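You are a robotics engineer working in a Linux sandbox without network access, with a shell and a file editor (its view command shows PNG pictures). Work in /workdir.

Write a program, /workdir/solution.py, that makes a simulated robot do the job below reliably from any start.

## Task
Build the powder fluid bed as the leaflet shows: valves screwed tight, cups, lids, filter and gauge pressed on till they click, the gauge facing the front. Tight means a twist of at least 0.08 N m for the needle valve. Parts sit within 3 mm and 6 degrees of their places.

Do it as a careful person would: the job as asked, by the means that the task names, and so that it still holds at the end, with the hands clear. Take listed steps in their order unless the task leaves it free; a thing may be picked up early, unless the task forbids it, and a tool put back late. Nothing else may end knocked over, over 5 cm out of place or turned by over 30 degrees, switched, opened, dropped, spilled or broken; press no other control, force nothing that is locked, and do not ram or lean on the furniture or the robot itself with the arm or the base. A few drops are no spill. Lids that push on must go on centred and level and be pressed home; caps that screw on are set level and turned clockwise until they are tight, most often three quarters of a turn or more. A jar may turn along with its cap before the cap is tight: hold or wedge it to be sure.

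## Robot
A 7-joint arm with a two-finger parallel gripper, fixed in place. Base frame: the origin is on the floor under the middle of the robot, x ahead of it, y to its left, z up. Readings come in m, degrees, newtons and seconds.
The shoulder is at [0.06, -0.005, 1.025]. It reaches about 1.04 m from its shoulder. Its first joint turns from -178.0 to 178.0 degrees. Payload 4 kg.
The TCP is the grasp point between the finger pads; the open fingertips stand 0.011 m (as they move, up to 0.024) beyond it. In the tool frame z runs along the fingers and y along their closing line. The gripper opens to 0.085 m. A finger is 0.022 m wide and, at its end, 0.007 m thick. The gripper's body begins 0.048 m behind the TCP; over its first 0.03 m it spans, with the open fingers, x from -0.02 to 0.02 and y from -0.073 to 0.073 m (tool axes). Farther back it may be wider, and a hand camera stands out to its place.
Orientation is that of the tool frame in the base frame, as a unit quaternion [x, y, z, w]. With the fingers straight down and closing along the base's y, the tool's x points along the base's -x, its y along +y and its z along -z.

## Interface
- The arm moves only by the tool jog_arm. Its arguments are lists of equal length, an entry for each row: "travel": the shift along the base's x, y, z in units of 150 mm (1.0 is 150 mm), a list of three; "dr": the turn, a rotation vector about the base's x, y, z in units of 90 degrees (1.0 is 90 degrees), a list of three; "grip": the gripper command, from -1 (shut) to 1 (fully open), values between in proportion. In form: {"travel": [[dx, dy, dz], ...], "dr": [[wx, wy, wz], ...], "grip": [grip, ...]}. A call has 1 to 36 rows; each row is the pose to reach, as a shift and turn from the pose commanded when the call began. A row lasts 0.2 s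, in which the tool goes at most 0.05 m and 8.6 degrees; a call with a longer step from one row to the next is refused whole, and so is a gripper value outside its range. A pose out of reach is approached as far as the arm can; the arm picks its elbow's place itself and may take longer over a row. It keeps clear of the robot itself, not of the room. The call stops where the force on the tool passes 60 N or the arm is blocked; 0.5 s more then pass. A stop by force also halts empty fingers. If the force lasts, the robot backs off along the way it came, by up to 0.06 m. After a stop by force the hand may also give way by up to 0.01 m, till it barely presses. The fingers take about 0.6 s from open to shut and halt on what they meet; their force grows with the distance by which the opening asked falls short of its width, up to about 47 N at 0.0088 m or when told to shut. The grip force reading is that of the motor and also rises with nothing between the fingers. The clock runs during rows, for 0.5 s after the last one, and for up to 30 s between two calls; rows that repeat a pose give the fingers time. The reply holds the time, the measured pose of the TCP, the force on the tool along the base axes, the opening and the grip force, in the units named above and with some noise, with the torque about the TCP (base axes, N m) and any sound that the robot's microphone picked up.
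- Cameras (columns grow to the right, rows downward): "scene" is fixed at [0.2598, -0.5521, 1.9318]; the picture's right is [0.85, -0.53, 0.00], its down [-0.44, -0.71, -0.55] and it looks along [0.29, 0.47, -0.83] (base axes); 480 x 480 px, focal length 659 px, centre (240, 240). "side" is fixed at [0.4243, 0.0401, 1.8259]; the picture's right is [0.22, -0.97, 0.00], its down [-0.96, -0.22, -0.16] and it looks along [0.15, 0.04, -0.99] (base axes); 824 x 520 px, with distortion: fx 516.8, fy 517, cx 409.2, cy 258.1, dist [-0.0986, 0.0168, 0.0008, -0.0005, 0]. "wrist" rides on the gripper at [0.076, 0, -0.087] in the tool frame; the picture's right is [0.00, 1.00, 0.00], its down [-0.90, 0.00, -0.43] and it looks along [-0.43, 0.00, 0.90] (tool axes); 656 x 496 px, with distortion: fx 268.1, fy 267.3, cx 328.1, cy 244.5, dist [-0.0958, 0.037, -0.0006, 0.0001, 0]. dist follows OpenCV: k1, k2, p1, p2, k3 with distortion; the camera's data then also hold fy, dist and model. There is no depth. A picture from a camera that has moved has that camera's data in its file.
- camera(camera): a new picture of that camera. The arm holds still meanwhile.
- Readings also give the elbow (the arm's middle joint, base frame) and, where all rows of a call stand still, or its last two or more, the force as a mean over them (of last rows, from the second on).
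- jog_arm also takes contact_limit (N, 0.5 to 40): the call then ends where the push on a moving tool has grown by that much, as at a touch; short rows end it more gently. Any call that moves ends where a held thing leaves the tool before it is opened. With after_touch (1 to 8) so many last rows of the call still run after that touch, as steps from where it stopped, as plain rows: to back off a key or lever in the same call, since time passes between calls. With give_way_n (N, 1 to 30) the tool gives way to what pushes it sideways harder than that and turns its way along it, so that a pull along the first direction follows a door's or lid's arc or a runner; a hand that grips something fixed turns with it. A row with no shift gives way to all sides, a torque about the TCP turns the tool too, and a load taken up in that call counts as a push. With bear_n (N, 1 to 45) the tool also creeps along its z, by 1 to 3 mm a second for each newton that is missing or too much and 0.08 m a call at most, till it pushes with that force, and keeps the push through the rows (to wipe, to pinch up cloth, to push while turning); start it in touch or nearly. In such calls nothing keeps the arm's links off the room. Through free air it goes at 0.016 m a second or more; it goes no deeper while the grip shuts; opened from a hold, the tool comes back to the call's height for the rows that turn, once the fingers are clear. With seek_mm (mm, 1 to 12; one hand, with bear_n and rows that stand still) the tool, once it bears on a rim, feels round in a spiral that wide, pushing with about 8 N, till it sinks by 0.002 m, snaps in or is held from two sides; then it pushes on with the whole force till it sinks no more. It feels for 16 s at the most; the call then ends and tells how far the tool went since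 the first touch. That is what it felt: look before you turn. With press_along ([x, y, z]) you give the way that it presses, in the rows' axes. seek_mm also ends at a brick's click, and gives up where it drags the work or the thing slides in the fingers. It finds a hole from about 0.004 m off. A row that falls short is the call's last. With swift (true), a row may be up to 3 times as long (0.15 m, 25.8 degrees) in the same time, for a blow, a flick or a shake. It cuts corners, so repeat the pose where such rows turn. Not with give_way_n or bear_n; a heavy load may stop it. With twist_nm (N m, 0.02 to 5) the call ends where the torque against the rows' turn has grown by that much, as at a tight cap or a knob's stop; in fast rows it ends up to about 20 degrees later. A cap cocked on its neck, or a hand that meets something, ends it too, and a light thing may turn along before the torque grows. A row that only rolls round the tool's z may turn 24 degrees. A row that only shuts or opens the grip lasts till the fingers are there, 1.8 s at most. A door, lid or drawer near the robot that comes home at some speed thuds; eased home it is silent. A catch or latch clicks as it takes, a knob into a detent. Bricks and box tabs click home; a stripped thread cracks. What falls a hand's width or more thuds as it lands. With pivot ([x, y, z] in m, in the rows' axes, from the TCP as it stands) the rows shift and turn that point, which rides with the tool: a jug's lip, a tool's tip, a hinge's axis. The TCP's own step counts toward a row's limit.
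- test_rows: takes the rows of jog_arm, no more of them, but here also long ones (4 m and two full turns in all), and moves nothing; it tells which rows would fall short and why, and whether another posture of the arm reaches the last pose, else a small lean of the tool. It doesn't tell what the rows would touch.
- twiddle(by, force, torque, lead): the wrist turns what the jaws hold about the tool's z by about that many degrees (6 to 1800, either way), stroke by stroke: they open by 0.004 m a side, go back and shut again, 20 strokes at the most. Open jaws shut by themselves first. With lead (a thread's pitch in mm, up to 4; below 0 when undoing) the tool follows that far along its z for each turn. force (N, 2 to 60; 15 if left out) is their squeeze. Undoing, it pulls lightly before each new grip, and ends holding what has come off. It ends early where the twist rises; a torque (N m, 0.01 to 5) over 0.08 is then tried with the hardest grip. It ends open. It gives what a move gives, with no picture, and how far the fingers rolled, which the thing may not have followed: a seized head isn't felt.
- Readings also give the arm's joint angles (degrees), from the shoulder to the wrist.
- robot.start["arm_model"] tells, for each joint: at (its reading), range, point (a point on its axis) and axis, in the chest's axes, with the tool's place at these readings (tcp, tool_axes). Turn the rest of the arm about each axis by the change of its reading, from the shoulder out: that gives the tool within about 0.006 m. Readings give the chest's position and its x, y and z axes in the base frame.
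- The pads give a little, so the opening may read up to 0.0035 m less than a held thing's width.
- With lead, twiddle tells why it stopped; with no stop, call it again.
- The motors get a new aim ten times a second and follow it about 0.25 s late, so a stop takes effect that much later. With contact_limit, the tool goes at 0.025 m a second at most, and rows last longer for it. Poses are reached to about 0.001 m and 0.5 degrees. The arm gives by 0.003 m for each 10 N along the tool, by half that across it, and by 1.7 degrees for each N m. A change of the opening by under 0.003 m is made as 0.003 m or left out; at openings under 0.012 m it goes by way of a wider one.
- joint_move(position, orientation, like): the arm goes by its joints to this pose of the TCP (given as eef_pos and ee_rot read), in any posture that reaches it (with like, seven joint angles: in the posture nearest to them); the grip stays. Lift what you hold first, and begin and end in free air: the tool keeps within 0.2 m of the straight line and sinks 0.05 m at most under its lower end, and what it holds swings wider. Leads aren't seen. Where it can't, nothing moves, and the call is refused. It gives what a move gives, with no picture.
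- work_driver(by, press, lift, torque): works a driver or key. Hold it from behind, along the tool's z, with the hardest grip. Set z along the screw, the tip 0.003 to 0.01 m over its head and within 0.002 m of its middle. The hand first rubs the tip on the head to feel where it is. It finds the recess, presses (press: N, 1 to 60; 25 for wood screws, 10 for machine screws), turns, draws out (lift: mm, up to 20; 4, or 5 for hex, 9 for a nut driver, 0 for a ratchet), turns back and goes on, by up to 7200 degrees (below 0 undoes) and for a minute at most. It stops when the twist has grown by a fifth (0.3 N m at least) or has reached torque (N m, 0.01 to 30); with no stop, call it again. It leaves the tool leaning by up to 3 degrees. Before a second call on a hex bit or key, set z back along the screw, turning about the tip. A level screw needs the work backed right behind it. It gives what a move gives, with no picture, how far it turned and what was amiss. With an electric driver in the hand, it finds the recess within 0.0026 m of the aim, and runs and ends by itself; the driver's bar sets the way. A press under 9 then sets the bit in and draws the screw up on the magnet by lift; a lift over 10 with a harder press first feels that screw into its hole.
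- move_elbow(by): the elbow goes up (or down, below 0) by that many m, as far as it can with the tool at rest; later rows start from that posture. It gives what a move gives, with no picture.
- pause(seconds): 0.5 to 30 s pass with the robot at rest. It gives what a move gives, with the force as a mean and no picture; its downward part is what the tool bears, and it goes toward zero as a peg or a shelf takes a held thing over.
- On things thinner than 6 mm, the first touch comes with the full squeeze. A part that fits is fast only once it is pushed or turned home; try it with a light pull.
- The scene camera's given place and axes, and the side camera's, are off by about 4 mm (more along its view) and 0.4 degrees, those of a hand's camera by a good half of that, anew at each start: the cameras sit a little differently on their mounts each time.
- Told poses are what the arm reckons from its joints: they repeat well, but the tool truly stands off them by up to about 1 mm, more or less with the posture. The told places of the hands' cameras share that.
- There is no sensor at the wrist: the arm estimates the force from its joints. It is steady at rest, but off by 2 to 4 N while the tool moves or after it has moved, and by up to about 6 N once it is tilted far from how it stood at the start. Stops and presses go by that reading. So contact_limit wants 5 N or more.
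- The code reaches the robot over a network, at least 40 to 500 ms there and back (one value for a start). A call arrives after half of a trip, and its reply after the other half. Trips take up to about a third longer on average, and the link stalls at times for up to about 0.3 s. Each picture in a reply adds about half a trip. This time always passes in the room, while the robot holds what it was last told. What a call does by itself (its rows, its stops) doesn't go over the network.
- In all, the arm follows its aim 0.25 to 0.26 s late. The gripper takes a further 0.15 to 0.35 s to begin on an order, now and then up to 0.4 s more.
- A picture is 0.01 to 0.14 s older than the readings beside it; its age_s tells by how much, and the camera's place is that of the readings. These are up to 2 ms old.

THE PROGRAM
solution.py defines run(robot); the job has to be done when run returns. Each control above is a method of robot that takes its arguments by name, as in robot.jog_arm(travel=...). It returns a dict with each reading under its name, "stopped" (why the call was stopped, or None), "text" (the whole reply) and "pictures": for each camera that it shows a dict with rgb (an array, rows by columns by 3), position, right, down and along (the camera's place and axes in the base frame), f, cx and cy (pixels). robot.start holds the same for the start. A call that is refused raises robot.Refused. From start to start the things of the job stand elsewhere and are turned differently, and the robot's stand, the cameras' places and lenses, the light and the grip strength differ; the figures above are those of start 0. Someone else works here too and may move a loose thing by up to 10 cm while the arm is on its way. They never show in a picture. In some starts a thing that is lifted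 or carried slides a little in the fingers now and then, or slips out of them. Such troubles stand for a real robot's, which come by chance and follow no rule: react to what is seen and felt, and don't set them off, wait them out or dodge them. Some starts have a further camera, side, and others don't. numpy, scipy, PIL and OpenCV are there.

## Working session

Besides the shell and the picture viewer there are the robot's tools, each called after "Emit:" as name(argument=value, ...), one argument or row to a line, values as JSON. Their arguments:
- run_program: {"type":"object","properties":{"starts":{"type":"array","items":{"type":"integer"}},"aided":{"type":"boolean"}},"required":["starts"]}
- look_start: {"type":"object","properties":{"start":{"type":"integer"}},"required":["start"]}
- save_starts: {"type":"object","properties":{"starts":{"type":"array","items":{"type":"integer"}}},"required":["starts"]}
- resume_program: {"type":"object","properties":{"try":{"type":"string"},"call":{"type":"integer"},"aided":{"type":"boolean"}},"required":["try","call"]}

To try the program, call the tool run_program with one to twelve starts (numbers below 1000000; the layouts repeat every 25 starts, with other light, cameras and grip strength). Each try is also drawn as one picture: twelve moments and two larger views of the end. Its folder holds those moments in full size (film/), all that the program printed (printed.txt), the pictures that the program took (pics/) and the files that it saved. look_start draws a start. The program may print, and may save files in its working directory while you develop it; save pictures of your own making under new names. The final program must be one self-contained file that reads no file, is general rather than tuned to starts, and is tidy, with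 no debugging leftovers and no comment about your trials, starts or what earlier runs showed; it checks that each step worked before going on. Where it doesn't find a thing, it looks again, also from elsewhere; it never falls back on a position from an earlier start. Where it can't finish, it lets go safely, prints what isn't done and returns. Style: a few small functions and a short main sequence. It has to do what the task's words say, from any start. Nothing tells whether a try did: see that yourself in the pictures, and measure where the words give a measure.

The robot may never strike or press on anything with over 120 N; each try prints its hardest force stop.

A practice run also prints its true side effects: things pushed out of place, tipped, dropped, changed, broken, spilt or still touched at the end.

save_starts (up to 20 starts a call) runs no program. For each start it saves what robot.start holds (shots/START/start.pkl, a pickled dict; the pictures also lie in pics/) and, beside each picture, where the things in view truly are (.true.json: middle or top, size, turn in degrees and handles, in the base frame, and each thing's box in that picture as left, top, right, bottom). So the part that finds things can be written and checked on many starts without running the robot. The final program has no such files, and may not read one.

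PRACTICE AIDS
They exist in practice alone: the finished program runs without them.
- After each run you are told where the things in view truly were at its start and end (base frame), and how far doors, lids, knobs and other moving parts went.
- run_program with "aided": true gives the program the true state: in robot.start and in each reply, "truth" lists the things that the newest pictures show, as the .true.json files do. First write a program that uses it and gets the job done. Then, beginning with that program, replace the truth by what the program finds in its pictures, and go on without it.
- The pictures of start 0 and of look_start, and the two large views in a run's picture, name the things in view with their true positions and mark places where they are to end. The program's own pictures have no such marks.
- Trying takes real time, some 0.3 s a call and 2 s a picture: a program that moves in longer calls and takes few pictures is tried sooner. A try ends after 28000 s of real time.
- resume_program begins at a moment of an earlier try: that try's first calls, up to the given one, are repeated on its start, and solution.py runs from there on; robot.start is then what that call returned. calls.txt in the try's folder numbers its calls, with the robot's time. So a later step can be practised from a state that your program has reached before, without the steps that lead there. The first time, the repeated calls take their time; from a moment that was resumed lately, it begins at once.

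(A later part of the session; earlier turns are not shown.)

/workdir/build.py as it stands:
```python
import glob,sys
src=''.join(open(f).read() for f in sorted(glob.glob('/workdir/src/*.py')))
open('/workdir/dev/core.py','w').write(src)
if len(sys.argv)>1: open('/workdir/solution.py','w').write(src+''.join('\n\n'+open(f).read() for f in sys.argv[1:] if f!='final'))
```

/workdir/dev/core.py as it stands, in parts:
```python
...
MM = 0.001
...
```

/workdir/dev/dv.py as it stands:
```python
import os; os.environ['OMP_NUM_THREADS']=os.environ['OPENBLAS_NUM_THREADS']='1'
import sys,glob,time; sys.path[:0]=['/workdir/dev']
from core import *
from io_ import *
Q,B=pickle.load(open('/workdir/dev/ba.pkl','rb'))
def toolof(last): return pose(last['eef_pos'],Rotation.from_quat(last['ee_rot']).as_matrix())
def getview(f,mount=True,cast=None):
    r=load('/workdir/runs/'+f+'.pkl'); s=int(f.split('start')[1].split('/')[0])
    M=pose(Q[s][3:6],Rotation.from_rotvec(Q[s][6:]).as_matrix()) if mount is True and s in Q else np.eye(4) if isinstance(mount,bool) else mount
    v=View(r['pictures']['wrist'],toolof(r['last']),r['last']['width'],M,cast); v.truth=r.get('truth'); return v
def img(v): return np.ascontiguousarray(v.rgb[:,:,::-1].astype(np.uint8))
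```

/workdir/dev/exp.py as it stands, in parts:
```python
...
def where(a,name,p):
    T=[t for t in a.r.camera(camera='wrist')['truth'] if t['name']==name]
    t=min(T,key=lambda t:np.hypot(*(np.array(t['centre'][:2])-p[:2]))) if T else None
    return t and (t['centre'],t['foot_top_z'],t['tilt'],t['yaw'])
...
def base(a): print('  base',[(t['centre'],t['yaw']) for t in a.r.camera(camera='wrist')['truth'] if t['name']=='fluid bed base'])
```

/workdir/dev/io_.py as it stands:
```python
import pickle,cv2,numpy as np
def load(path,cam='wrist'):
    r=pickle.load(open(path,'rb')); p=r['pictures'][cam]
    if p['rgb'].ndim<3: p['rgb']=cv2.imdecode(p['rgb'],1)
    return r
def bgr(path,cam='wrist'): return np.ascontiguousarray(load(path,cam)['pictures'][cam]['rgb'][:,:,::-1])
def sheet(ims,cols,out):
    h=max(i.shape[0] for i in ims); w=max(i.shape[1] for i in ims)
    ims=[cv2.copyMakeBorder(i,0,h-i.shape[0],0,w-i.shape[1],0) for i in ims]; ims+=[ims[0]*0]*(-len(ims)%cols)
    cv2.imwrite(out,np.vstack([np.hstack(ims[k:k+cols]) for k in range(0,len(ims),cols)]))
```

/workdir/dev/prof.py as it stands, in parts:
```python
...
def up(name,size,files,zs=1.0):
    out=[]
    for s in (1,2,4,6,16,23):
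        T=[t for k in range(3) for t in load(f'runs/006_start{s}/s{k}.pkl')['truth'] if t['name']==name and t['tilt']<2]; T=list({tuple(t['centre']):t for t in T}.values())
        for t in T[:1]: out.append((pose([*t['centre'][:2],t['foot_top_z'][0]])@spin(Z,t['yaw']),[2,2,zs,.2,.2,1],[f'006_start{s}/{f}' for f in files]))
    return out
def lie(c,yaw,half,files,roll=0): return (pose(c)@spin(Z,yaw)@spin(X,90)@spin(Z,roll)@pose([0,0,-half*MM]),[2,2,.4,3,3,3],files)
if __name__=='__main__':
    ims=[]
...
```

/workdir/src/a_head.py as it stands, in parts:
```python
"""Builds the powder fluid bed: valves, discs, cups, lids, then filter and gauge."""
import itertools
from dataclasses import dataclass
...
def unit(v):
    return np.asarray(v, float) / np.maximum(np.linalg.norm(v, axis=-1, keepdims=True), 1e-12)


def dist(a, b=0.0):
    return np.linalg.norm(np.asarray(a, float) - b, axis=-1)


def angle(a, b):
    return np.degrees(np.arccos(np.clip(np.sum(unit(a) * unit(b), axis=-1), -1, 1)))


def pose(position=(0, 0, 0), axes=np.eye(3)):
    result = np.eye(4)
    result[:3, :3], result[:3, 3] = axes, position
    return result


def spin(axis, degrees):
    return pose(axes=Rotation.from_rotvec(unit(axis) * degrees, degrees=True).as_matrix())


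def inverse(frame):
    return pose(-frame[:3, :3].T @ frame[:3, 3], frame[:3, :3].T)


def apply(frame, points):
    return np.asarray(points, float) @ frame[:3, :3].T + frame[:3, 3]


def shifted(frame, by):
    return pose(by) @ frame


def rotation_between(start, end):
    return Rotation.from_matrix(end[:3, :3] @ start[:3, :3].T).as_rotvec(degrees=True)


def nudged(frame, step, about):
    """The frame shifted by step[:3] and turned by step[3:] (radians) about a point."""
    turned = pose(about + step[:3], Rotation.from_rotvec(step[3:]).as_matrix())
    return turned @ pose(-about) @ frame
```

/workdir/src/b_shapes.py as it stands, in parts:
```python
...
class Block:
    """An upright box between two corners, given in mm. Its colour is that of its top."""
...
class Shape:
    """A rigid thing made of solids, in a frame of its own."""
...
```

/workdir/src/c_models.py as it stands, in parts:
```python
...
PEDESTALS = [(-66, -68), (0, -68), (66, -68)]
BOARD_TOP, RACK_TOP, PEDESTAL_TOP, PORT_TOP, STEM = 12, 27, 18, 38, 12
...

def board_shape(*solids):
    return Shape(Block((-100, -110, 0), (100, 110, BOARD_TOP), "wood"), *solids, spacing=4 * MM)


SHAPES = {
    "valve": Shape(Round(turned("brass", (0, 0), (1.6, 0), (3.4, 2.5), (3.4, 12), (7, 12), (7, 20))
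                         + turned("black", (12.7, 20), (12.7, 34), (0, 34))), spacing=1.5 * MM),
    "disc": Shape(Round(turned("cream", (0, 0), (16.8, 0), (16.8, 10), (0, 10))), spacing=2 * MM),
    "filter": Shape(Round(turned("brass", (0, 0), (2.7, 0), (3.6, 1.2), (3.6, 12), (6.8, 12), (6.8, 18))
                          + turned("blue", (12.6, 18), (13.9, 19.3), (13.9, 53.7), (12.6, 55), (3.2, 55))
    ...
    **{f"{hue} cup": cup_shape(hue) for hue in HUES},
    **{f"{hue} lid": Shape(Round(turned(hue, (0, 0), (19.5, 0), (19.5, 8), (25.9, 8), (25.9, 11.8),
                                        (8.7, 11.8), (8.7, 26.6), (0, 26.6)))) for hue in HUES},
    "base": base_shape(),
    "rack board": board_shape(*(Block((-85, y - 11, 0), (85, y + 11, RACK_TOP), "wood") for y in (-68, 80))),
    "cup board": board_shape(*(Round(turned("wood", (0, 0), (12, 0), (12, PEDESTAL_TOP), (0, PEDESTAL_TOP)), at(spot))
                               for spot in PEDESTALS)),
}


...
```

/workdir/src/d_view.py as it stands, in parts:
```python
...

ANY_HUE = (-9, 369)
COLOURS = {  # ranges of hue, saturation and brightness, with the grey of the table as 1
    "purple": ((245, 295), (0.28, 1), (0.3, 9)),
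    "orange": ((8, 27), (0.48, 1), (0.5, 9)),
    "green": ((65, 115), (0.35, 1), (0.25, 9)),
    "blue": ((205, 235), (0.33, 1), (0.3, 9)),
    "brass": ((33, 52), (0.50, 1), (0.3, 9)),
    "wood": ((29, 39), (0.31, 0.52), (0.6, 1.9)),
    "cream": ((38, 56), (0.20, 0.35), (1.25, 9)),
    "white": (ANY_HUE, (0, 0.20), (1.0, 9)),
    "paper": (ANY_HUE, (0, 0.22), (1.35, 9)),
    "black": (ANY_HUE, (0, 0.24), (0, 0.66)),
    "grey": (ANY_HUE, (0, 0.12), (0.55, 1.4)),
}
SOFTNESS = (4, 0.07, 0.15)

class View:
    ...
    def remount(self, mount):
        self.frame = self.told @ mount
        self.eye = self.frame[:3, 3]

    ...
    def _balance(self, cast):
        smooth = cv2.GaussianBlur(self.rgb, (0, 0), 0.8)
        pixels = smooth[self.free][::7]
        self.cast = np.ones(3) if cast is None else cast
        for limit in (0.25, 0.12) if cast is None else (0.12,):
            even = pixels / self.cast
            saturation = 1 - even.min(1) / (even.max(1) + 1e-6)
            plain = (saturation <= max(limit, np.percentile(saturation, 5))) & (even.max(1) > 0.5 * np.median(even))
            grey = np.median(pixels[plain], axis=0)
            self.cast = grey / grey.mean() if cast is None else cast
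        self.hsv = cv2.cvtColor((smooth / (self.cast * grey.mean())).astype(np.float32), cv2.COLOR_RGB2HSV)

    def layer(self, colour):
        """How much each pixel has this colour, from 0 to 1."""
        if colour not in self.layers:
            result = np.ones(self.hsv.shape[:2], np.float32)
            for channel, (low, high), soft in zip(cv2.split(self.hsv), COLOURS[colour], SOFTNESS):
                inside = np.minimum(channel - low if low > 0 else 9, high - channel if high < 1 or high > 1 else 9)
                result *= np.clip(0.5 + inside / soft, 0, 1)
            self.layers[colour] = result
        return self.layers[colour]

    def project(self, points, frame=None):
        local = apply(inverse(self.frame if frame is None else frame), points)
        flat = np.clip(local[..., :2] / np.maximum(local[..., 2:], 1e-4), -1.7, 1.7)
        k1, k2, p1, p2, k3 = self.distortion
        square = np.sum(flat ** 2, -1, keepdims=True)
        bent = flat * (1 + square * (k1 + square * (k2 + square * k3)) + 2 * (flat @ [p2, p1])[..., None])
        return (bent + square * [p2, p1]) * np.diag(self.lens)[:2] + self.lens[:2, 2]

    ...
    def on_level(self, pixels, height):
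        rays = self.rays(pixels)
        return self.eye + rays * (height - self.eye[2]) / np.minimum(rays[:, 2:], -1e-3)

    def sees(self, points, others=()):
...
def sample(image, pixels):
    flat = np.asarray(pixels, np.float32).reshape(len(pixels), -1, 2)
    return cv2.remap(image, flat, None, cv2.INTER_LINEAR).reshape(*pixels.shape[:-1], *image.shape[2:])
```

```bash
cd /workdir; python3 - <<'E'
import re
p='src/c_models.py'; s=open(p).read()
s=s.replace('''def board_shape(*solids):
    return Shape(Block((-100, -110, 0), (100, 110, BOARD_TOP), "wood"), *solids, spacing=4 * MM)
''','''def board_shape(*solids):
    return Shape(Block((-100, -110, 0), (100, 110, BOARD_TOP), "wood"),
                 Block((-45, -106, 0), (45, -92, BOARD_TOP + 0.5), "paper"), *solids, spacing=4 * MM)
''')
s=s.replace("(19.5, 8), (25.9, 8)","(19.5, 6.5), (25.9, 6.5)")
s=s.replace('''                               for spot in PEDESTALS)),
''','''                               for spot in PEDESTALS)),
    "leaflet": Shape(Block((-210, 0, -3), (210, 292, 0), "paper"), spacing=10 * MM),
''')
open(p,'w').write(s)
p='src/d_view.py'; s=open(p).read()
s=s.replace('''        self.hsv = cv2.cvtColor((smooth / (self.cast * grey.mean())).astype(np.float32), cv2.COLOR_RGB2HSV)
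''','''        self.even = (smooth / (self.cast * grey.mean())).astype(np.float32)
        self.hsv = cv2.cvtColor(self.even, cv2.COLOR_RGB2HSV)
''')
s=s.replace('''            for channel, (low, high), soft in zip(cv2.split(self.hsv), COLOURS[colour], SOFTNESS):
                inside = np.minimum(channel - low if low > 0 else 9, high - channel if high < 1 or high > 1 else 9)
                result *= np.clip(0.5 + inside / soft, 0, 1)
''','''            for channel, (low, high), soft in zip(cv2.split(self.hsv), COLOURS[colour], SOFTNESS):
                result *= np.clip(0.5 + np.minimum(channel - low, high - channel) / soft, 0, 1)
''')
a=s.index('ANY_HUE ='); b=s.index('SOFTNESS')
s=s[:a]+'''ANY_HUE = (-9, 369)
COLOURS = {  # ranges of hue, saturation and brightness, with the grey of the table as 1
    "purple": ((245, 295), (0.28, 9), (0.3, 9)),
    "orange": ((8, 28), (0.48, 9), (0.5, 9)),
    "green": ((65, 115), (0.35, 9), (0.25, 9)),
    "blue": ((205, 235), (0.33, 9), (0.3, 9)),
    "brass": ((32, 52), (0.48, 9), (0.3, 9)),
    "wood": ((28, 40), (0.29, 0.55), (0.6, 1.9)),
    "cream": ((38, 56), (0.20, 0.35), (1.25, 9)),
    "white": (ANY_HUE, (-9, 0.22), (0.95, 9)),
    "paper": (ANY_HUE, (-9, 0.22), (1.3, 9)),
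    "black": (ANY_HUE, (-9, 0.26), (-9, 0.68)),
    "grey": (ANY_HUE, (-9, 0.12), (0.55, 1.4)),
}
'''+s[b:]
open(p,'w').write(s)
E
cat > src/e_match.py <<'E'


# ---------------------------------------------------------------- fitting shapes to pictures

TABLE = 0.74
FINE, WIDE = (2.5, 1.5), (7, 5, 3.5, 2.5, 1.5)


@dataclass(eq=False)
class Thing:
    name: str
    frame: np.ndarray
    mounted: bool = False

    @property
    def shape(self):
        return SHAPES[self.name]

    @property
    def kind(self):
        return self.name.split()[-1]

    @property
    def middle(self):
        return apply(self.frame, self.shape.middle)

    @property
    def skin(self):
        return apply(self.frame, self.shape.points)

    def distance(self, points):
        return self.shape.distance(apply(inverse(self.frame), points))


def share_of(view, colours, pixels):
    """For each row of pixels, how much they have the colour of that row."""
    result = np.full(pixels.shape[:-1], 0.5)
    for colour in set(colours) & set(COLOURS):
        result[colours == colour] = sample(view.layer(colour), pixels[colours == colour])
    return result


def visible_outline(view, thing, others):
    outline = thing.shape.outline(apply(inverse(thing.frame), view.eye))
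    seen = view.sees(apply(thing.frame, outline[0]), others)
    return [part[seen] for part in outline]


def match_edges(view, frame, outline, reach):
    """For each point of an outline: the nearest fitting edge, its normal and its strength."""
    points, tangents, inward, inner, outer = outline
    pixels = view.project(apply(frame, points))
    along, into = (view.project(apply(frame, points + 0.1 * MM * way)) - pixels for way in (tangents, inward))
    normals = unit(along)[:, ::-1] * [1, -1]
    normals *= np.where(np.sum(normals * into, -1, keepdims=True) < 0, -1, 1)
    steps = np.arange(-reach - 2, reach + 2.1, 0.5)
    spots = pixels[:, None] + steps[:, None] * normals[:, None]
    profile, share = sample(view.even, spots), share_of(view, inner, spots)
    slope = dist(profile[:, 4:], profile[:, :-4])
    before, here, after, steps = slope[:, 1:-3], slope[:, 2:-2], slope[:, 3:-1], steps[4:-4]
    merit = ((here >= before) & (here > after)) * np.sqrt(np.minimum(here, 0.6)) * np.exp(-(steps / reach) ** 2)
    merit *= (0.4 + share[:, 8:]) * (1 - 0.6 * share[:, :-8] * (inner != outer)[:, None])
    best = np.arange(len(points)), merit.argmax(1)
    offset = steps[best[1]] + 0.25 * (before - after)[best] / np.minimum((before - 2 * here + after)[best], -1e-6)
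    strength = (merit[best] > 0) * np.clip((here[best] - 0.04) / 0.1, 0, 1)
    return pixels + np.clip(offset, -reach, reach)[:, None] * normals, normals, strength


def edge_equations(view, frame, points, match, about, tolerance):
    """Weighted linear equations for a shift and a turn of the frame about a point."""
    targets, normals, strength = match
    points = apply(frame, points)
    pixels = view.project(points)
    errors = np.sum((targets - pixels) * normals, -1)
    slopes = np.sum((view.project(points[:, None] + 1e-5 * np.eye(3)) - pixels[:, None]) * normals[:, None], -1) / 1e-5
    weights = np.sqrt(strength * min(1, 60 / len(points))) / (1 + (errors / tolerance) ** 2) / (0.3 + 0.2 * tolerance)
    return weights[:, None] * np.hstack([slopes, np.cross(points - about, slopes)]), weights * errors


def play(shift_mm, turn_degrees, axes=np.eye(3)):
    """How far a pose may plausibly be off, along and about three axes."""
    sizes = np.r_[np.ones(3) * shift_mm * MM, np.ones(3) * np.radians(turn_degrees)]
    return np.kron(np.eye(2), axes) * sizes


def fit(thing, views, others, freedom, reaches=WIDE):
    """Moves the thing, within its freedom, until its outline lies on the edges in the pictures."""
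    start, centre, state = thing.frame, thing.middle, np.zeros(6)
    for number, reach in enumerate(reaches):
        if number % 2 == 0:
            outlines = [(view, visible_outline(view, thing, others)) for view in views]
        matches = [(view, outline[0], match_edges(view, thing.frame, outline, reach))
                   for view, outline in outlines if len(outline[0]) > 5]
        for _ in range(3 if matches else 0):
            rows, errors = map(np.concatenate, zip(*(
                edge_equations(view, thing.frame, points, match, thing.middle, 0.6 * reach)
                for view, points, match in matches)))
            rows = rows @ freedom
            state += np.linalg.solve(rows.T @ rows + np.eye(6), rows.T @ errors - state)
            thing.frame = nudged(start, freedom @ state, centre)


def calibrated_mount(base, views):
    """Fits the base and the camera's place on the hand together, from views that differ in roll."""
    start, state = base.frame, np.zeros(12)
    sizes = np.r_[np.diag(play((20, 20, 1), (0.05, 0.05, 5))), np.diag(play((2, 2, 3), 0.4))]
    for reach in (9, 7) + WIDE + FINE:
        outlines = [visible_outline(view, base, ()) for view in views]
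        matches = [(view, outline[0], match_edges(view, base.frame, outline, reach))
                   for view, outline in zip(views, outlines) if len(outline[0]) > 5]
        for _ in range(3):
            normal, push = np.eye(12), -state
            for view, points, match in matches:
                rows, errors = edge_equations(view, base.frame, points, match, base.frame[:3, 3], 0.6 * reach)
                own, _ = edge_equations(view, base.frame, points, match, view.eye, 0.6 * reach)
                rows = np.hstack([rows, -own @ np.kron(np.eye(2), view.frame[:3, :3])]) * sizes * 2
                normal, push = normal + rows.T @ rows, push + rows.T @ errors * 2
            state = state + np.linalg.solve(normal, push)
            base.frame = nudged(start, (state * sizes)[:6], start[:3, 3])
            mount = nudged(np.eye(4), (state * sizes)[6:], np.zeros(3))
            for view in views:
                view.remount(mount)
    return mount


def painted(view, things, most=250):
    """What a picture would show of these things: points, their colours and the pixels each stands for."""
    points, colours = np.vstack([t.skin for t in things]), np.concatenate([t.shape.colours for t in things])
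    normals = np.vstack([t.shape.normals @ t.frame[:3, :3].T for t in things])
    depth = dist(points, view.eye)
    order = np.argsort(depth)
    order = order[np.sum(normals * (view.eye - points), -1)[order] > 0]
    cell = 1.3 * things[0].shape.spacing * view.lens[0, 0] / max((things[0].middle - view.eye) @ view.frame[:3, 2], 0.05)
    front = order[np.unique(view.project(points[order]) // cell @ [1, 4096], return_index=True)[1]]
    front = front[np.isin(colours[front], list(COLOURS))]
    stride = 1 + len(front) // most
    return points[front[::stride]], colours[front[::stride]], stride * cell ** 2


def agreement(thing, views, others):
    """The shares of its outline and of its colours that the pictures confirm, and of it that is in sight."""
    edges, colours, sight = [np.zeros(0)], [np.zeros(0)], 0
    for view in views:
        points, names, _ = painted(view, [thing])
        seen = view.sees(points, others)
        outline = visible_outline(view, thing, others)
        if seen.sum() > 5 and len(outline[0]) > 5:
            targets, _, strength = match_edges(view, thing.frame, outline, 2.5)
            edges.append(strength * (dist(targets, view.project(apply(thing.frame, outline[0]))) < 1.3))
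            colours.append(share_of(view, names[seen], view.project(points[seen])[:, None])[:, 0])
            sight = max(sight, seen.mean())
    return (np.concatenate(edges).mean(), np.concatenate(colours).mean(), sight) if sight else (0, 0, 0)
E
cat > src/f_find.py <<'E'


# ---------------------------------------------------------------- searching pictures for things

UPRIGHT, LYING, INVERTED = np.eye(4), spin(X, 90), spin(X, 180)
EVIDENCE = {"white": 0.4, "grey": 0.2}


@dataclass
class Looks:
    """How to search for a kind of thing: a telling colour (None for its own hue), the least and most
    area of a patch of it in square mm, and the ways it can rest, each with the step of its heading."""
    colour: str
    area: tuple
    rests: list


LOOKS = {
    "base": Looks("orange", (150, 3500), [(UPRIGHT, 5)]),
    "leaflet": Looks("paper", (15e3, 1e6), [(spin(X, 65), 6)]),
    "board": Looks("wood", (12e3, 7e4), [(UPRIGHT, 6)]),
    "cup": Looks(None, (150, 4500), [(UPRIGHT, 360), (LYING, 12), (INVERTED, 360)]),
    "filter": Looks("blue", (200, 2500), [(UPRIGHT, 360), (LYING, 15)]),
    "lid": Looks(None, (400, 4500), [(UPRIGHT, 360), (INVERTED, 360), (spin(X, 139), 30), (spin(X, 46), 30)]),
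    "gauge": Looks("black", (100, 4000), [(UPRIGHT, 15), (LYING, 15), (spin(X, -90), 15), (spin(Y, 112), 15),
                                          (spin(Y, -112), 15)]),
    "valve": Looks("black", (150, 2000), [(UPRIGHT, 360), (LYING, 15), (INVERTED, 360)]),
    "disc": Looks("cream", (250, 2500), [(UPRIGHT, 360), (LYING, 15)]),
}


def in_workspace(point):
    return 0.33 < point[0] < 1.08 and abs(point[1]) < 0.7


def claim(view, thing, mask):
    """Marks the pixels that a known thing accounts for."""
    if thing.kind != "board":
        points, _, area = painted(view, [thing], most=10 ** 6)
        for pixel in view.project(points[(points - view.eye) @ view.frame[:3, 2] > 0.02]):
            cv2.circle(mask, pixel.round().astype(int), round(area ** 0.5 + 0.5), False, -1)


def patches(views, masks, colour, area):
    """Views and rays to the middles of unexplained patches of a colour, those seen whole and near first."""
    found = []
    for view, mask in zip(views, masks):
        picked = cv2.morphologyEx((view.layer(colour) > 0.4) * mask, cv2.MORPH_OPEN, np.ones((2, 2)))
        _, labels, stats, middles = cv2.connectedComponentsWithStats(picked)
        cut = set(labels[cv2.erode(view.free.astype(np.uint8), np.ones((5, 5)), borderValue=0) == 0])
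        for label in 1 + np.flatnonzero(stats[1:, cv2.CC_STAT_AREA] > 12):
            corner, right, below = view.on_level(middles[label] + [[0, 0], [1, 0], [0, 1]], TABLE + 0.03)
            size = stats[label, cv2.CC_STAT_AREA] * dist(np.cross(right - corner, below - corner)) / MM ** 2
            if area[0] < size < area[1] and in_workspace(corner):
                found.append((dist(corner, view.eye) + (label in cut), view, middles[label]))
    return [patch[1:] for patch in sorted(found, key=lambda patch: patch[0])]


def colour_support(views, masks, things, shifts):
    """For each shift of the things: the area in square mm that shows their colours, less that which does not."""
    total = np.zeros(len(shifts))
    for view, mask in zip(views, masks):
        points, colours, area = painted(view, things)
        pixels = view.project(points[:, None] + shifts)
        weights = np.array([EVIDENCE.get(colour, 1) for colour in colours])[:, None] * sample(mask, pixels)
        scale = (things[0].middle - view.eye) @ view.frame[:3, 2] / view.lens[0, 0] / MM
        total += np.sum(weights * (share_of(view, colours, pixels) - 0.4), 0) * area * scale ** 2
    return total / len(views)


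def guesses(name, riders, colour, patch, views, masks):
    """Resting poses that explain a patch best. Riders are things fixed to it, in its frame."""
    view, pixel = patch
    shape, small = SHAPES[name], SHAPES[name].radius < 0.1
    grid = np.array(list(itertools.product(range(-2, 3), range(-2, 3), [0]))) * max(3.5 * MM, shape.radius / 18)
    found = []
    for rest, step in LOOKS[name.split()[-1]].rests:
        tried = []
        for heading in range(0, 360, step):
            frame = spin(Z, heading) @ rest
            frame[2, 3] = TABLE - apply(frame, shape.points)[:, 2].min()
            frame[:2, 3] = (view.on_level(pixel, TABLE + 0.03)[0] - apply(frame, shape.middle))[:2]
            points, colours, _ = painted(view, [Thing(name, frame)])
            anchor = points[colours == colour].mean(0) if colour in colours else points.mean(0)
            lifts = [view.on_level(pixel, anchor[2] + lift)[0] - anchor for lift in (0, 0.013, 0.025)[:3 if small else 1]]
            frame, shifts = shifted(frame, lifts[0]), np.vstack([grid + lift - lifts[0] for lift in lifts])
            group = [Thing(name, frame)] + [Thing(rider.name, frame @ rider.frame) for rider in riders]
            support = colour_support(views, masks, group, shifts)
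            tried.append((support.max(), shifted(frame, shifts[support.argmax()])))
        peaks = [k for k in range(len(tried)) if tried[k][0] >= max(tried[k - 1][0], tried[(k + 1) % len(tried)][0])]
        found += sorted((tried[k] for k in peaks), key=lambda guess: -guess[0])[:4]
    found.sort(key=lambda guess: -guess[0])
    return [frame for support, frame in found[:5] if support > max(0, 0.6 * found[0][0])]
E
python3 build.py; cat > dev/t_find0.py <<'E'
from dv import *
import sys
def overlay(v,things,z=1):
    im=cv2.resize(img(v),None,fx=z,fy=z,interpolation=cv2.INTER_CUBIC)
    for t in things:
        o=visible_outline(v,t,[u for u in things if u is not t])
        for q in v.project(apply(t.frame,o[0])): cv2.circle(im,tuple(((q+.5)*z-.5).round().astype(int)),0 if z<2 else 1,(0,0,255),-1)
    return im
def desc(t):
    a=t.frame[:3,2]; return f"{t.name:11s} {np.round(t.middle*1000,1)} tilt {angle(a,Z):.0f} yaw {np.degrees(np.arctan2(t.frame[1,0],t.frame[0,0])):.0f}"
if __name__=='__main__':
  s=int(sys.argv[1]); V=[getview(f'006_start{s}/s{k}') for k in range(3)]
  print({t['name']:(t['centre'],t['yaw']) for v in V for t in v.truth if t['size'][0]>.1})
  M=[v.free.astype(np.uint8) for v in V]; best=[]
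  for name in ['base','leaflet','rack board','cup board']:
    L=LOOKS[name.split()[-1]]; P=patches(V,M,L.colour,L.area); c=[]
    for p in P[:4]:
        t0=time.time(); G=guesses(name,[],L.colour,p,V,M); t1=time.time()
        for f in G:
            t=Thing(name,f); fit(t,V,[],play((15,15,.3),(.05,.05,6))); a=agreement(t,V,[]); su=colour_support(V,M,[t],np.zeros((1,3)))[0]; c.append((a[0]*su,t))
            print(p[1].round(),desc(t),np.round(a,2),round(su),round(t1-t0,1),round(time.time()-t1,1))
    if c: best.append(max(c,key=lambda x:x[0])[1])
  sheet([overlay(v,best) for v in V],2,'/workdir/v/a.png')
E
cd dev; python3 t_find0.py 1
```

```text
{'fluid bed base': ([0.696, -0.05, 0.765], -95.0), 'cup and disc board': ([0.61, 0.259, 0.749], -74.0), 'fluid bed leaflet': ([0.937, 0.026, 0.873], -95.0), 'valve and lid board': ([0.597, -0.39, 0.753], -87.0)}
[384. 173.] base        [696.  -48.8 765. ] tilt 0 yaw -95 [0.81 0.74 1.  ] 2108 0.9 0.3
[328.  40.] leaflet     [811.   18.5 873. ] tilt 65 yaw 72 [0.27 0.51 0.51] 1458 0.2 0.0
[328.  40.] leaflet     [838.8   9.8 873. ] tilt 65 yaw 95 [0.   0.55 0.21] 1419 0.2 0.0
[607.  85.] leaflet     [823.  118.4 873. ] tilt 65 yaw 74 [0.29 0.26 0.43] 195 0.2 0.1
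[336. 165.] rack board  [ 597.3 -389.5  754.1] tilt 0 yaw -87 [0.72 0.62 1.  ] 6321 0.5 0.1
[336. 165.] rack board  [ 597.5 -389.5  753.8] tilt 0 yaw 93 [0.6  0.58 1.  ] 5054 0.5 0.1
[336. 165.] rack board  [ 594.1 -400.3  754. ] tilt 0 yaw 3 [0.38 0.61 1.  ] 5931 0.5 0.2
[336. 165.] rack board  [ 596.8 -392.4  753.6] tilt 0 yaw -170 [0.35 0.58 1.  ] 4805 0.5 0.2
[396. 213.] rack board  [608.5 261.2 753.6] tilt 0 yaw -74 [0.53 0.6  0.97] 5826 0.5 0.1
[396. 213.] rack board  [616.9 263.9 753.7] tilt 0 yaw 105 [0.38 0.57 0.97] 5020 0.5 0.1
[396. 213.] rack board  [586.  265.8 753.6] tilt 0 yaw -174 [0.23 0.53 0.98] 3724 0.5 0.2
[396. 213.] rack board  [606.  273.6 753.5] tilt 0 yaw -156 [0.26 0.56 0.98] 4849 0.5 0.2
[175. 239.] rack board  [605.6 260.4 753.3] tilt 0 yaw -74 [0.48 0.61 0.97] 6277 0.5 0.1
[175. 239.] rack board  [601.5 257.7 753.5] tilt 0 yaw -67 [0.28 0.57 0.97] 4981 0.5 0.1
[175. 239.] rack board  [600.6 258.9 753.6] tilt 0 yaw 106 [0.48 0.57 0.97] 4808 0.5 0.2
[175. 239.] rack board  [595.5 244.6 753.6] tilt 0 yaw 37 [0.21 0.52 0.97] 3448 0.5 0.2
[582. 248.] rack board  [ 597.3 -389.5  754.1] tilt 0 yaw -87 [0.72 0.64 1.  ] 6896 0.5 0.1
[582. 248.] rack board  [ 607.5 -399.3  754. ] tilt 0 yaw 3 [0.34 0.61 1.  ] 5560 0.5 0.1
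[582. 248.] rack board  [ 587.4 -389.9  754.2] tilt 0 yaw 93 [0.51 0.6  1.  ] 5647 0.5 0.2
[582. 248.] rack board  [ 603.9 -384.8  753.4] tilt 0 yaw 179 [0.3  0.55 1.  ] 4257 0.5 0.2
[336. 165.] cup board   [ 597.4 -389.5  749.3] tilt 0 yaw -87 [0.62 0.63 1.  ] 6534 0.4 0.1
[336. 165.] cup board   [ 608.8 -399.5  749.1] tilt 0 yaw 4 [0.38 0.6  1.  ] 5528 0.4 0.2
[336. 165.] cup board   [ 597.1 -389.4  749.2] tilt 0 yaw 93 [0.5  0.56 1.  ] 4616 0.4 0.2
[336. 165.] cup board   [ 596.5 -376.7  749.1] tilt 0 yaw 177 [0.31 0.56 1.  ] 4652 0.4 0.3
[396. 213.] cup board   [608.9 261.5 748.9] tilt 0 yaw -74 [0.53 0.62 0.97] 6715 0.4 0.1
[396. 213.] cup board   [609.1 261.6 749.1] tilt 0 yaw 106 [0.47 0.58 0.98] 5769 0.4 0.2
[396. 213.] cup board   [612.2 273.  749.2] tilt 0 yaw -161 [0.28 0.56 0.99] 4803 0.4 0.2
[396. 213.] cup board   [612.5 271.6 748.9] tilt 0 yaw -153 [0.24 0.55 0.99] 4738 0.4 0.3
[175. 239.] cup board   [607.3 260.9 749.3] tilt 0 yaw -74 [0.53 0.61 0.97] 6211 0.4 0.1
[175. 239.] cup board   [609.1 261.6 749. ] tilt 0 yaw 106 [0.47 0.59 0.97] 5897 0.4 0.2
[175. 239.] cup board   [605.9 257.9 748.9] tilt 0 yaw -157 [0.31 0.54 0.97] 4189 0.4 0.2
[175. 239.] cup board   [599.2 252.7 749. ] tilt 0 yaw 33 [0.18 0.52 0.98] 3723 0.4 0.3
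[582. 248.] cup board   [ 597.4 -389.5  749.3] tilt 0 yaw -87 [0.62 0.63 1.  ] 6574 0.4 0.1
[582. 248.] cup board   [ 606.6 -402.   749. ] tilt 0 yaw 6 [0.32 0.6  1.  ] 5703 0.4 0.2
[582. 248.] cup board   [ 601.6 -390.8  749.1] tilt 0 yaw 91 [0.46 0.59 1.  ] 5648 0.4 0.2
[582. 248.] cup board   [ 591.7 -380.9  748.8] tilt 0 yaw -175 [0.33 0.56 1.  ] 4663 0.4 0.3
```

View /workdir/v/a.png

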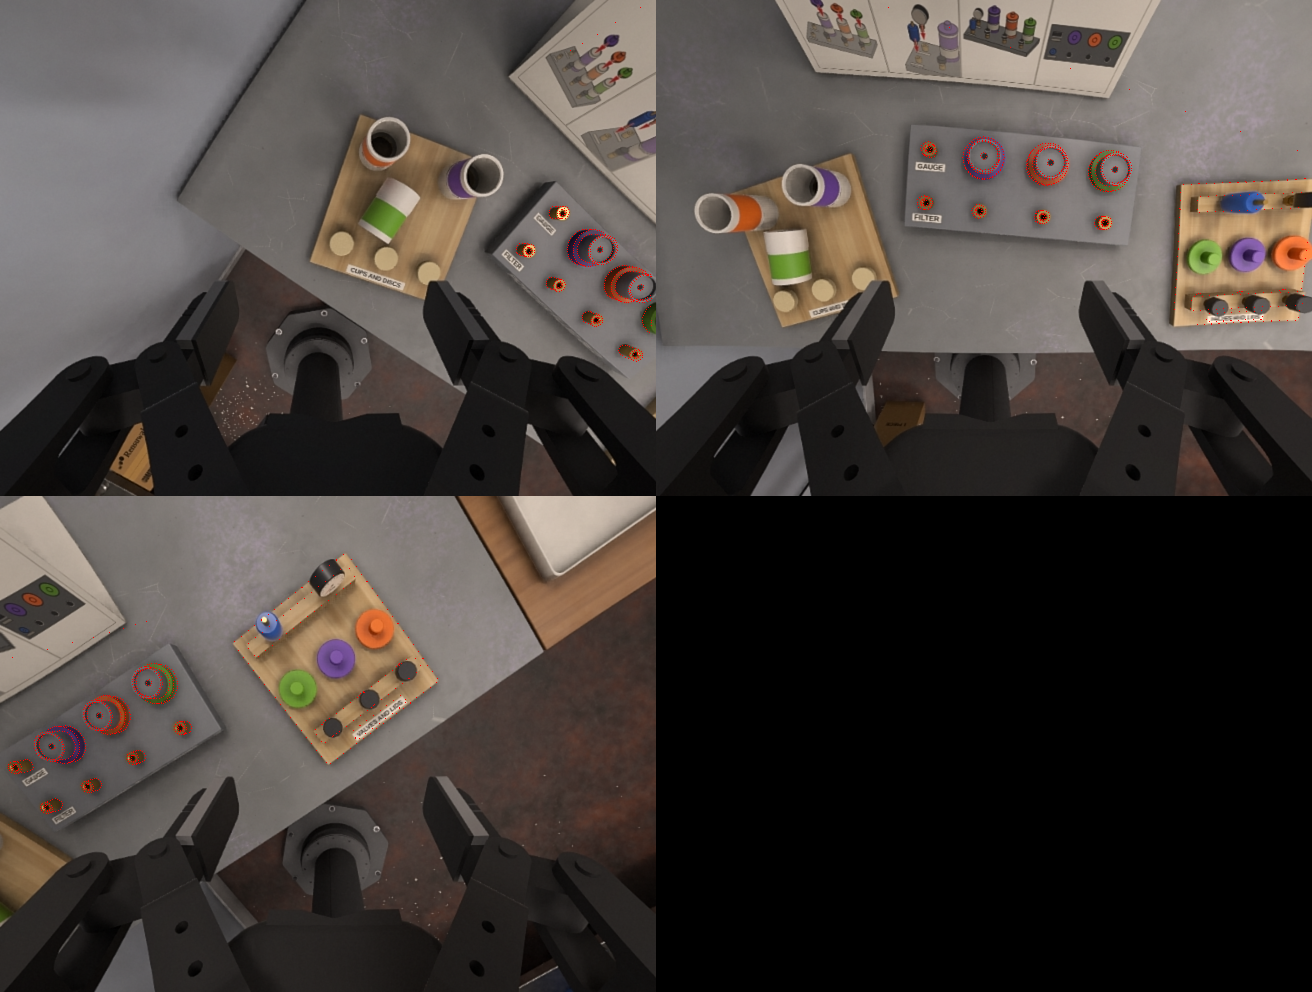

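```bash
cd /workdir/dev; cat > t_col.py <<'E'
from dv import *
ims=[]
for s in (1,2,4,6,16,23):
    V=[getview(f'006_start{s}/s{k}') for k in range(3)]; T={t['name']:t for v in V for t in v.truth}
    L=T['fluid bed leaflet']; F=pose([*L['centre'][:2],.74])@spin(Z,L['yaw'])@pose([0,-.0965,0])@spin(X,65); t=Thing('leaflet',F)
    for k,v in enumerate(V):
        P=t.skin[t.shape.normals[:,2]>.5]; P=P[v.sees(P)]; h=sample(v.hsv,v.project(P)[:,None])[:,0]
        G=np.array([[x,y,.74] for x in np.arange(.5,.85,.02) for y in np.arange(-.5,.5,.02)]); G=G[v.sees(G)]; g=sample(v.hsv,v.project(G)[:,None])[:,0]; g=g[g[:,1]<.1]
        h=h[h[:,2]>np.percentile(h[:,2],45)]
        print(s,k,len(P),'paper',np.percentile(h,[15,50,85],axis=0).T.round(2).tolist(),'table S,V',np.percentile(g,[50,95],axis=0).T.round(2).tolist()[1:],v.cast.round(2))
    v=V[1]; e=v.even; yel=(e[...,0]-e[...,2])/e.max(2)
    im=img(v); 
    for q in v.project(apply(F,t.shape.outline(Z)[0])): cv2.circle(im,tuple(q.round().astype(int)),2,(0,0,255),-1)
    ims+=[im[:250],cv2.cvtColor(np.clip(yel*800+60,0,255).astype(np.uint8),cv2.COLOR_GRAY2BGR)[:250]]
sheet(ims[:8],2,'../v/a.png')
E
python3 t_col.py
```

```text
1 0 243 paper [[36.95, 38.28, 39.68], [0.12, 0.12, 0.13], [1.32, 1.41, 1.49]] table S,V [[0.04, 0.06], [0.9, 1.11]] [1.02 0.99 0.99]
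1 1 488 paper [[36.43, 38.1, 39.87], [0.08, 0.08, 0.09], [1.34, 1.46, 1.57]] table S,V [[0.01, 0.06], [0.98, 1.31]] [1.04 0.99 0.96]
1 2 178 paper [[37.86, 39.18, 40.41], [0.08, 0.08, 0.09], [1.29, 1.33, 1.37]] table S,V [[0.02, 0.06], [0.85, 1.16]] [1.04 0.99 0.96]Traceback (most recent call last):
  File "/workdir/dev/t_col.py", line 5, in <module>
    L=T['fluid bed leaflet']; F=pose([*L['centre'][:2],.74])@spin(Z,L['yaw'])@pose([0,-.0965,0])@spin(X,65); t=Thing('leaflet',F)
      ~^^^^^^^^^^^^^^^^^^^^^
KeyError: 'fluid bed leaflet'
```

View /workdir/v/a.png

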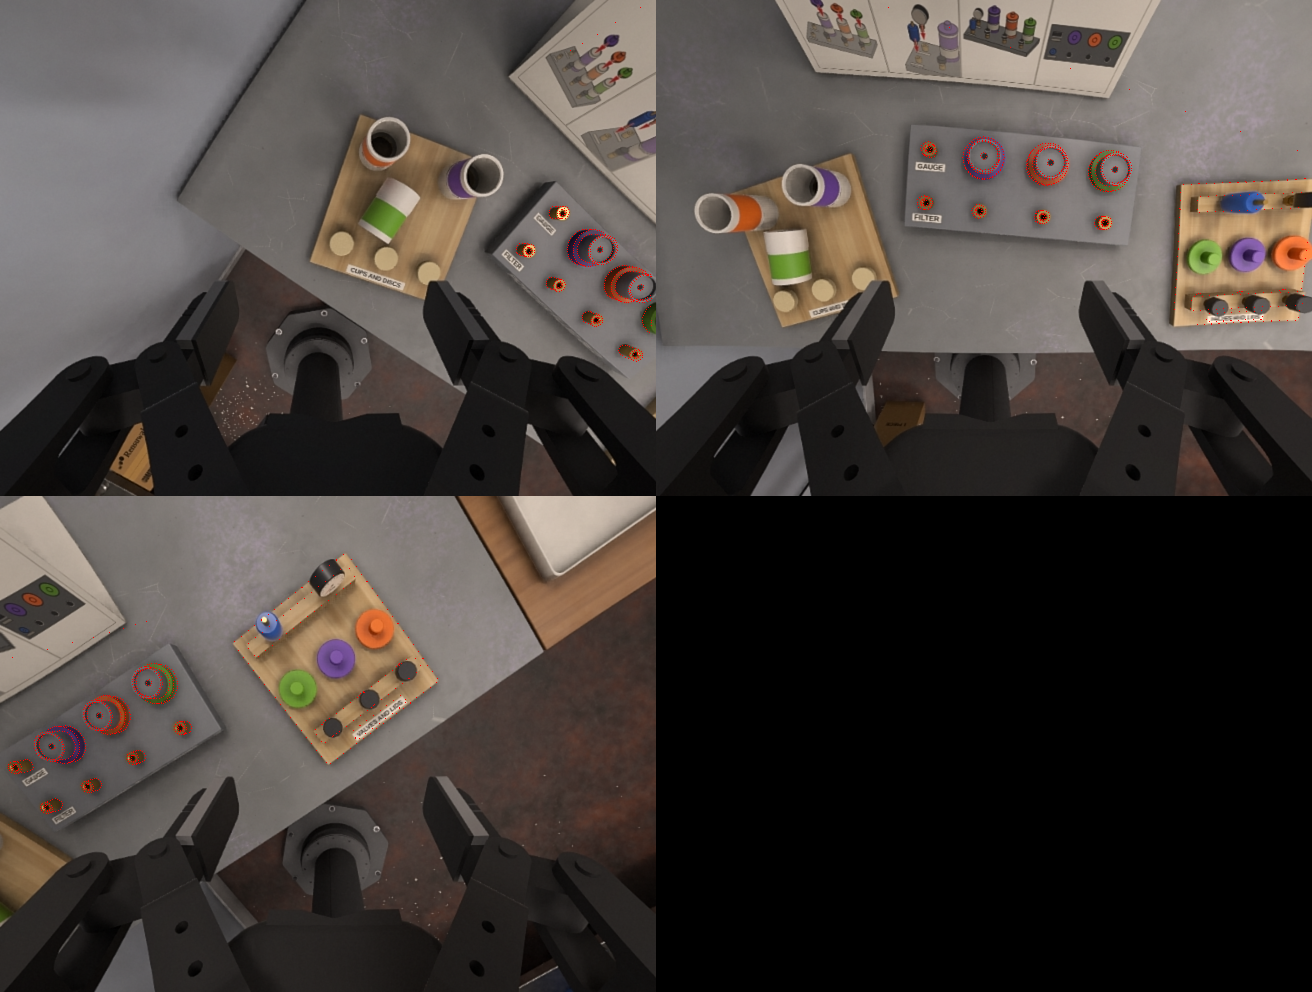

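```bash
cd /workdir
cat > src/g_arm.py <<'E'


# ---------------------------------------------------------------- the arm

SHOULDER = np.array([0.06, 0, 1.025])
UPPER_ARM, FOREARM, WRIST_TO_TCP = 0.4208, 0.3144, 0.3095
FULL_OPENING = 0.085


def outward(point):
    return unit((point - SHOULDER) * [1, 1, 0])


def unrolled_x(position, pointing):
    """The tool's x axis at zero roll, with the camera on the side away from the robot."""
    out = outward(position - WRIST_TO_TCP * pointing)
    return unit(out - np.sum(out * pointing, -1, keepdims=True) / (1 - pointing[..., 2:]) * (pointing - Z))


def hand_pose(position, pointing, roll=0.0):
    x = apply(spin(pointing, roll), unrolled_x(position, pointing))
    return pose(position, np.column_stack([x, np.cross(pointing, x), pointing]))


def leaning(position, lean, roll=0.0):
    """A hand pose that points down, leaning away from the robot by so many degrees."""
    return hand_pose(np.asarray(position), unit(np.tan(np.radians(lean)) * outward(position) - Z), roll)


def roll_of(tools):
    x = unrolled_x(tools[..., :3, 3], tools[..., :3, 2])
    return np.degrees(np.arctan2(-np.sum(x * tools[..., :3, 1], -1), np.sum(x * tools[..., :3, 0], -1)))


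def strain(tools):
    """How near the arm comes to its limits of reach, bend and roll: 0 at ease, 1 at a limit."""
    pointing = tools[..., :3, 2]
    wrist = tools[..., :3, 3] - WRIST_TO_TCP * pointing - SHOULDER
    reach, toward = dist(wrist)[..., None], unit(wrist)
    along = np.minimum((UPPER_ARM ** 2 - FOREARM ** 2 + reach ** 2) / (2 * reach), UPPER_ARM)
    elbow = along * toward + np.sqrt(UPPER_ARM ** 2 - along ** 2) * unit(Z - toward[..., 2:] * toward)
    loads = [(reach[..., 0] - 0.67) / 0.054, (0.33 - reach[..., 0]) / 0.06,
             (angle(wrist - elbow, pointing) - 90) / 18, (np.abs(roll_of(tools)) - 110) / 48]
    return np.maximum(np.max(loads, axis=0), 0)


def between(start, end, step=0.04, turn=7.5):
    """Poses from one to another, never rolling through the wrist's stop."""
    rolls, pointing = (roll_of(start), roll_of(end)), (start[:3, 2], end[:3, 2])
    count = 1 + int(max(dist(end[:3, 3], start[:3, 3]) / step, np.hypot(angle(*pointing), rolls[1] - rolls[0]) / turn))
    while True:
        tools = [hand_pose(start[:3, 3] + share * (end - start)[:3, 3],
                           unit(pointing[0] + share * (pointing[1] - pointing[0])), np.interp(share, (0, 1), rolls))
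                 for share in np.linspace(0, 1, count + 1)]
        if all(dist(rotation_between(a, b)) < turn for a, b in zip(tools, tools[1:])):
            return tools[1:]
        count += 1


class Arm:
    """The robot's controls, and what it told last."""

    def __init__(self, robot):
        self.robot, self.snaps = robot, 0
        self.note(robot.start)
        self.opening = FULL_OPENING

    def note(self, reply):
        self.tool = pose(reply["eef_pos"], Rotation.from_quat(reply["ee_rot"]).as_matrix())
        self.width, self.torque = reply["width"], np.array(reply["wrist_torque"])
        self.force = np.array(reply.get("mean force", reply["contact_force"]))
        self.snaps += len(re.findall(r"heard:.*(snap|click)", reply["text"]))
        return not reply.get("stopped")

    def jog(self, shifts, turns=None, **options):
        """Runs rows of shifts in m and turns in degrees; tells whether nothing stopped them."""
        shifts = np.array(shifts, float)
        turns = np.zeros_like(shifts) if turns is None else np.array(turns, float)
        grip = float(np.clip(2 * self.opening / FULL_OPENING - 1, -1, 1))
        return self.note(self.robot.jog_arm(travel=(shifts / 0.15).tolist(), dr=(turns / 90).tolist(),
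                                            grip=[grip] * len(shifts), **options))

    def follow(self, tools):
        for first in range(0, len(tools), 20):
            rows = tools[first:first + 20]
            if not self.jog([row[:3, 3] - self.tool[:3, 3] for row in rows],
                            [rotation_between(self.tool, row) for row in rows]):
                return False
            if dist(self.tool[:3, 3], rows[-1][:3, 3]) > 8 * MM or dist(rotation_between(self.tool, rows[-1])) > 4:
                return False
        return True

    def settle(self, goal, tolerance=0.45 * MM):
        """Brings the tool exactly to a pose close by."""
        for _ in range(5):
            if dist(self.tool[:3, 3], goal[:3, 3]) > tolerance or dist(rotation_between(self.tool, goal)) > 0.7:
                self.follow(between(self.tool, goal, step=0.02))

    def shift(self, by, step=0.015, **options):
        return self.jog(np.linspace(0, by, 2 + int(dist(by) / step))[1:], **options)

    def grip(self, opening):
        self.opening = opening
        self.jog(np.zeros((2, 3)))

    def bear_down(self, newtons, rows=10, **options):
        return self.jog(np.zeros((rows, 3)), bear_n=newtons, press_along=[0, 0, -1], **options)

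    def unwind(self):
        """Goes to a plain posture, elbow up, high over the middle of the table."""
        goal = leaning([0.52, 0, 1.05], 0)
        try:
            self.note(self.robot.joint_move(position=goal[:3, 3].tolist(), like=[0, 20, 0, 82, 0, 78, 0],
                                            orientation=Rotation.from_matrix(goal[:3, :3]).as_quat().tolist()))
        except self.robot.Refused:
            self.follow(between(self.tool, goal))
E
sed -i 's/^import itertools$/import itertools\nimport re/' src/a_head.py
cat > dev/hook.py <<'E'
import pickle as _pk, copy as _cp, time as _tm
class Spy:
    def __init__(s,r): s.__dict__['r']=r; s.__dict__['n']=0; s.__dict__['calls']=0; s.__dict__['last']=r.start; s.__dict__['log']=open('log.txt','w')
    def say(s,*a): print(*a,file=s.log,flush=True)
    def __getattr__(s,k):
        f=getattr(s.r,k)
        if k in('start','Refused'): return f
        def g(**kw):
            r=f(**kw); s.calls+=1
            if k=='camera':
                q=_cp.deepcopy(r); q['last']={a:b for a,b in s.last.items() if a not in('pictures','truth')}; p=q['pictures'][kw['camera']]; p['rgb']=cv2.imencode('.png',p['rgb'])[1]
                _pk.dump(q,open(f'p{s.n:03d}.pkl','wb')); s.say(f'#{s.calls} pic {s.n}'); s.n+=1
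            elif 'eef_pos' in r:
                s.last=r; known=('time','eef_pos','ee_rot','contact_force','wrist_torque','width','gripper_force','joint angles','elbow','chest','joints allow','mean force')
                o={a:b for a,b in kw.items() if a not in('travel','dr','grip','press_along','position','orientation','like','pivot')}
                s.say(f"#{s.calls} {k[:5]}{len(kw.get('grip',[]))} t{r['time']:.0f} p{np.round(np.array(r['eef_pos'])*1000,1).tolist()} F{r['contact_force']} Tz{r['wrist_torque'][2]} w{r['width']*1000:.1f} j{np.round(r['joint angles']).astype(int).tolist()}".replace(', ',','),o or '',[l[:70] for l in r['text'].splitlines() if not l.startswith(known)] or '')
            return r
        return g
E
cat > dev/x_collect.py <<'E'
def run(robot):
    robot=Spy(robot); arm=Arm(robot); arm.unwind(); T=list(robot.start['truth'])
    for az,lean in ((42,20),(20,32),(0,18),(-20,32),(-42,20)):
        p=np.array([0.06+0.56*np.cos(np.radians(az)),0.56*np.sin(np.radians(az)),1.03]); arm.follow(between(arm.tool,leaning(p,lean))); T+=robot.camera(camera='wrist')['truth']
    get=lambda n:np.mean([t['centre'] for t in T if t['name']==n],0)
    def look(c,roll,h,lean=0,back=0.02):
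        for lean in range(lean,50,3):
            g=leaning([c[0],c[1],h],lean,roll); g=shifted(g,(-g[:3,2]*(h-.77)*np.tan(np.radians(lean))*.5-g[:3,0]*back)*[1,1,0])
            if strain(g)<0.6 or (abs(roll)>130 and lean>10): break
        arm.follow(between(arm.tool,g)); robot.camera(camera='wrist')
    b=get('fluid bed base'); b[0]=min(b[0],.68)
    for roll,lean in ((-120,0),(0,0),(0,20),(120,0)): look(b,roll,.89,lean)
    look(get('needle valve'),60,.87); look(get('cup lid'),-30,.87); look(get('air gauge'),-30,.885)
    arm.follow(between(arm.tool,leaning([.55,0,.93],0)))
    look(get('porous disc'),30,.87); look(get('powder cup'),-60,.89)
E
python3 build.py dev/hook.py dev/x_collect.py
```

```text
(no output)
```

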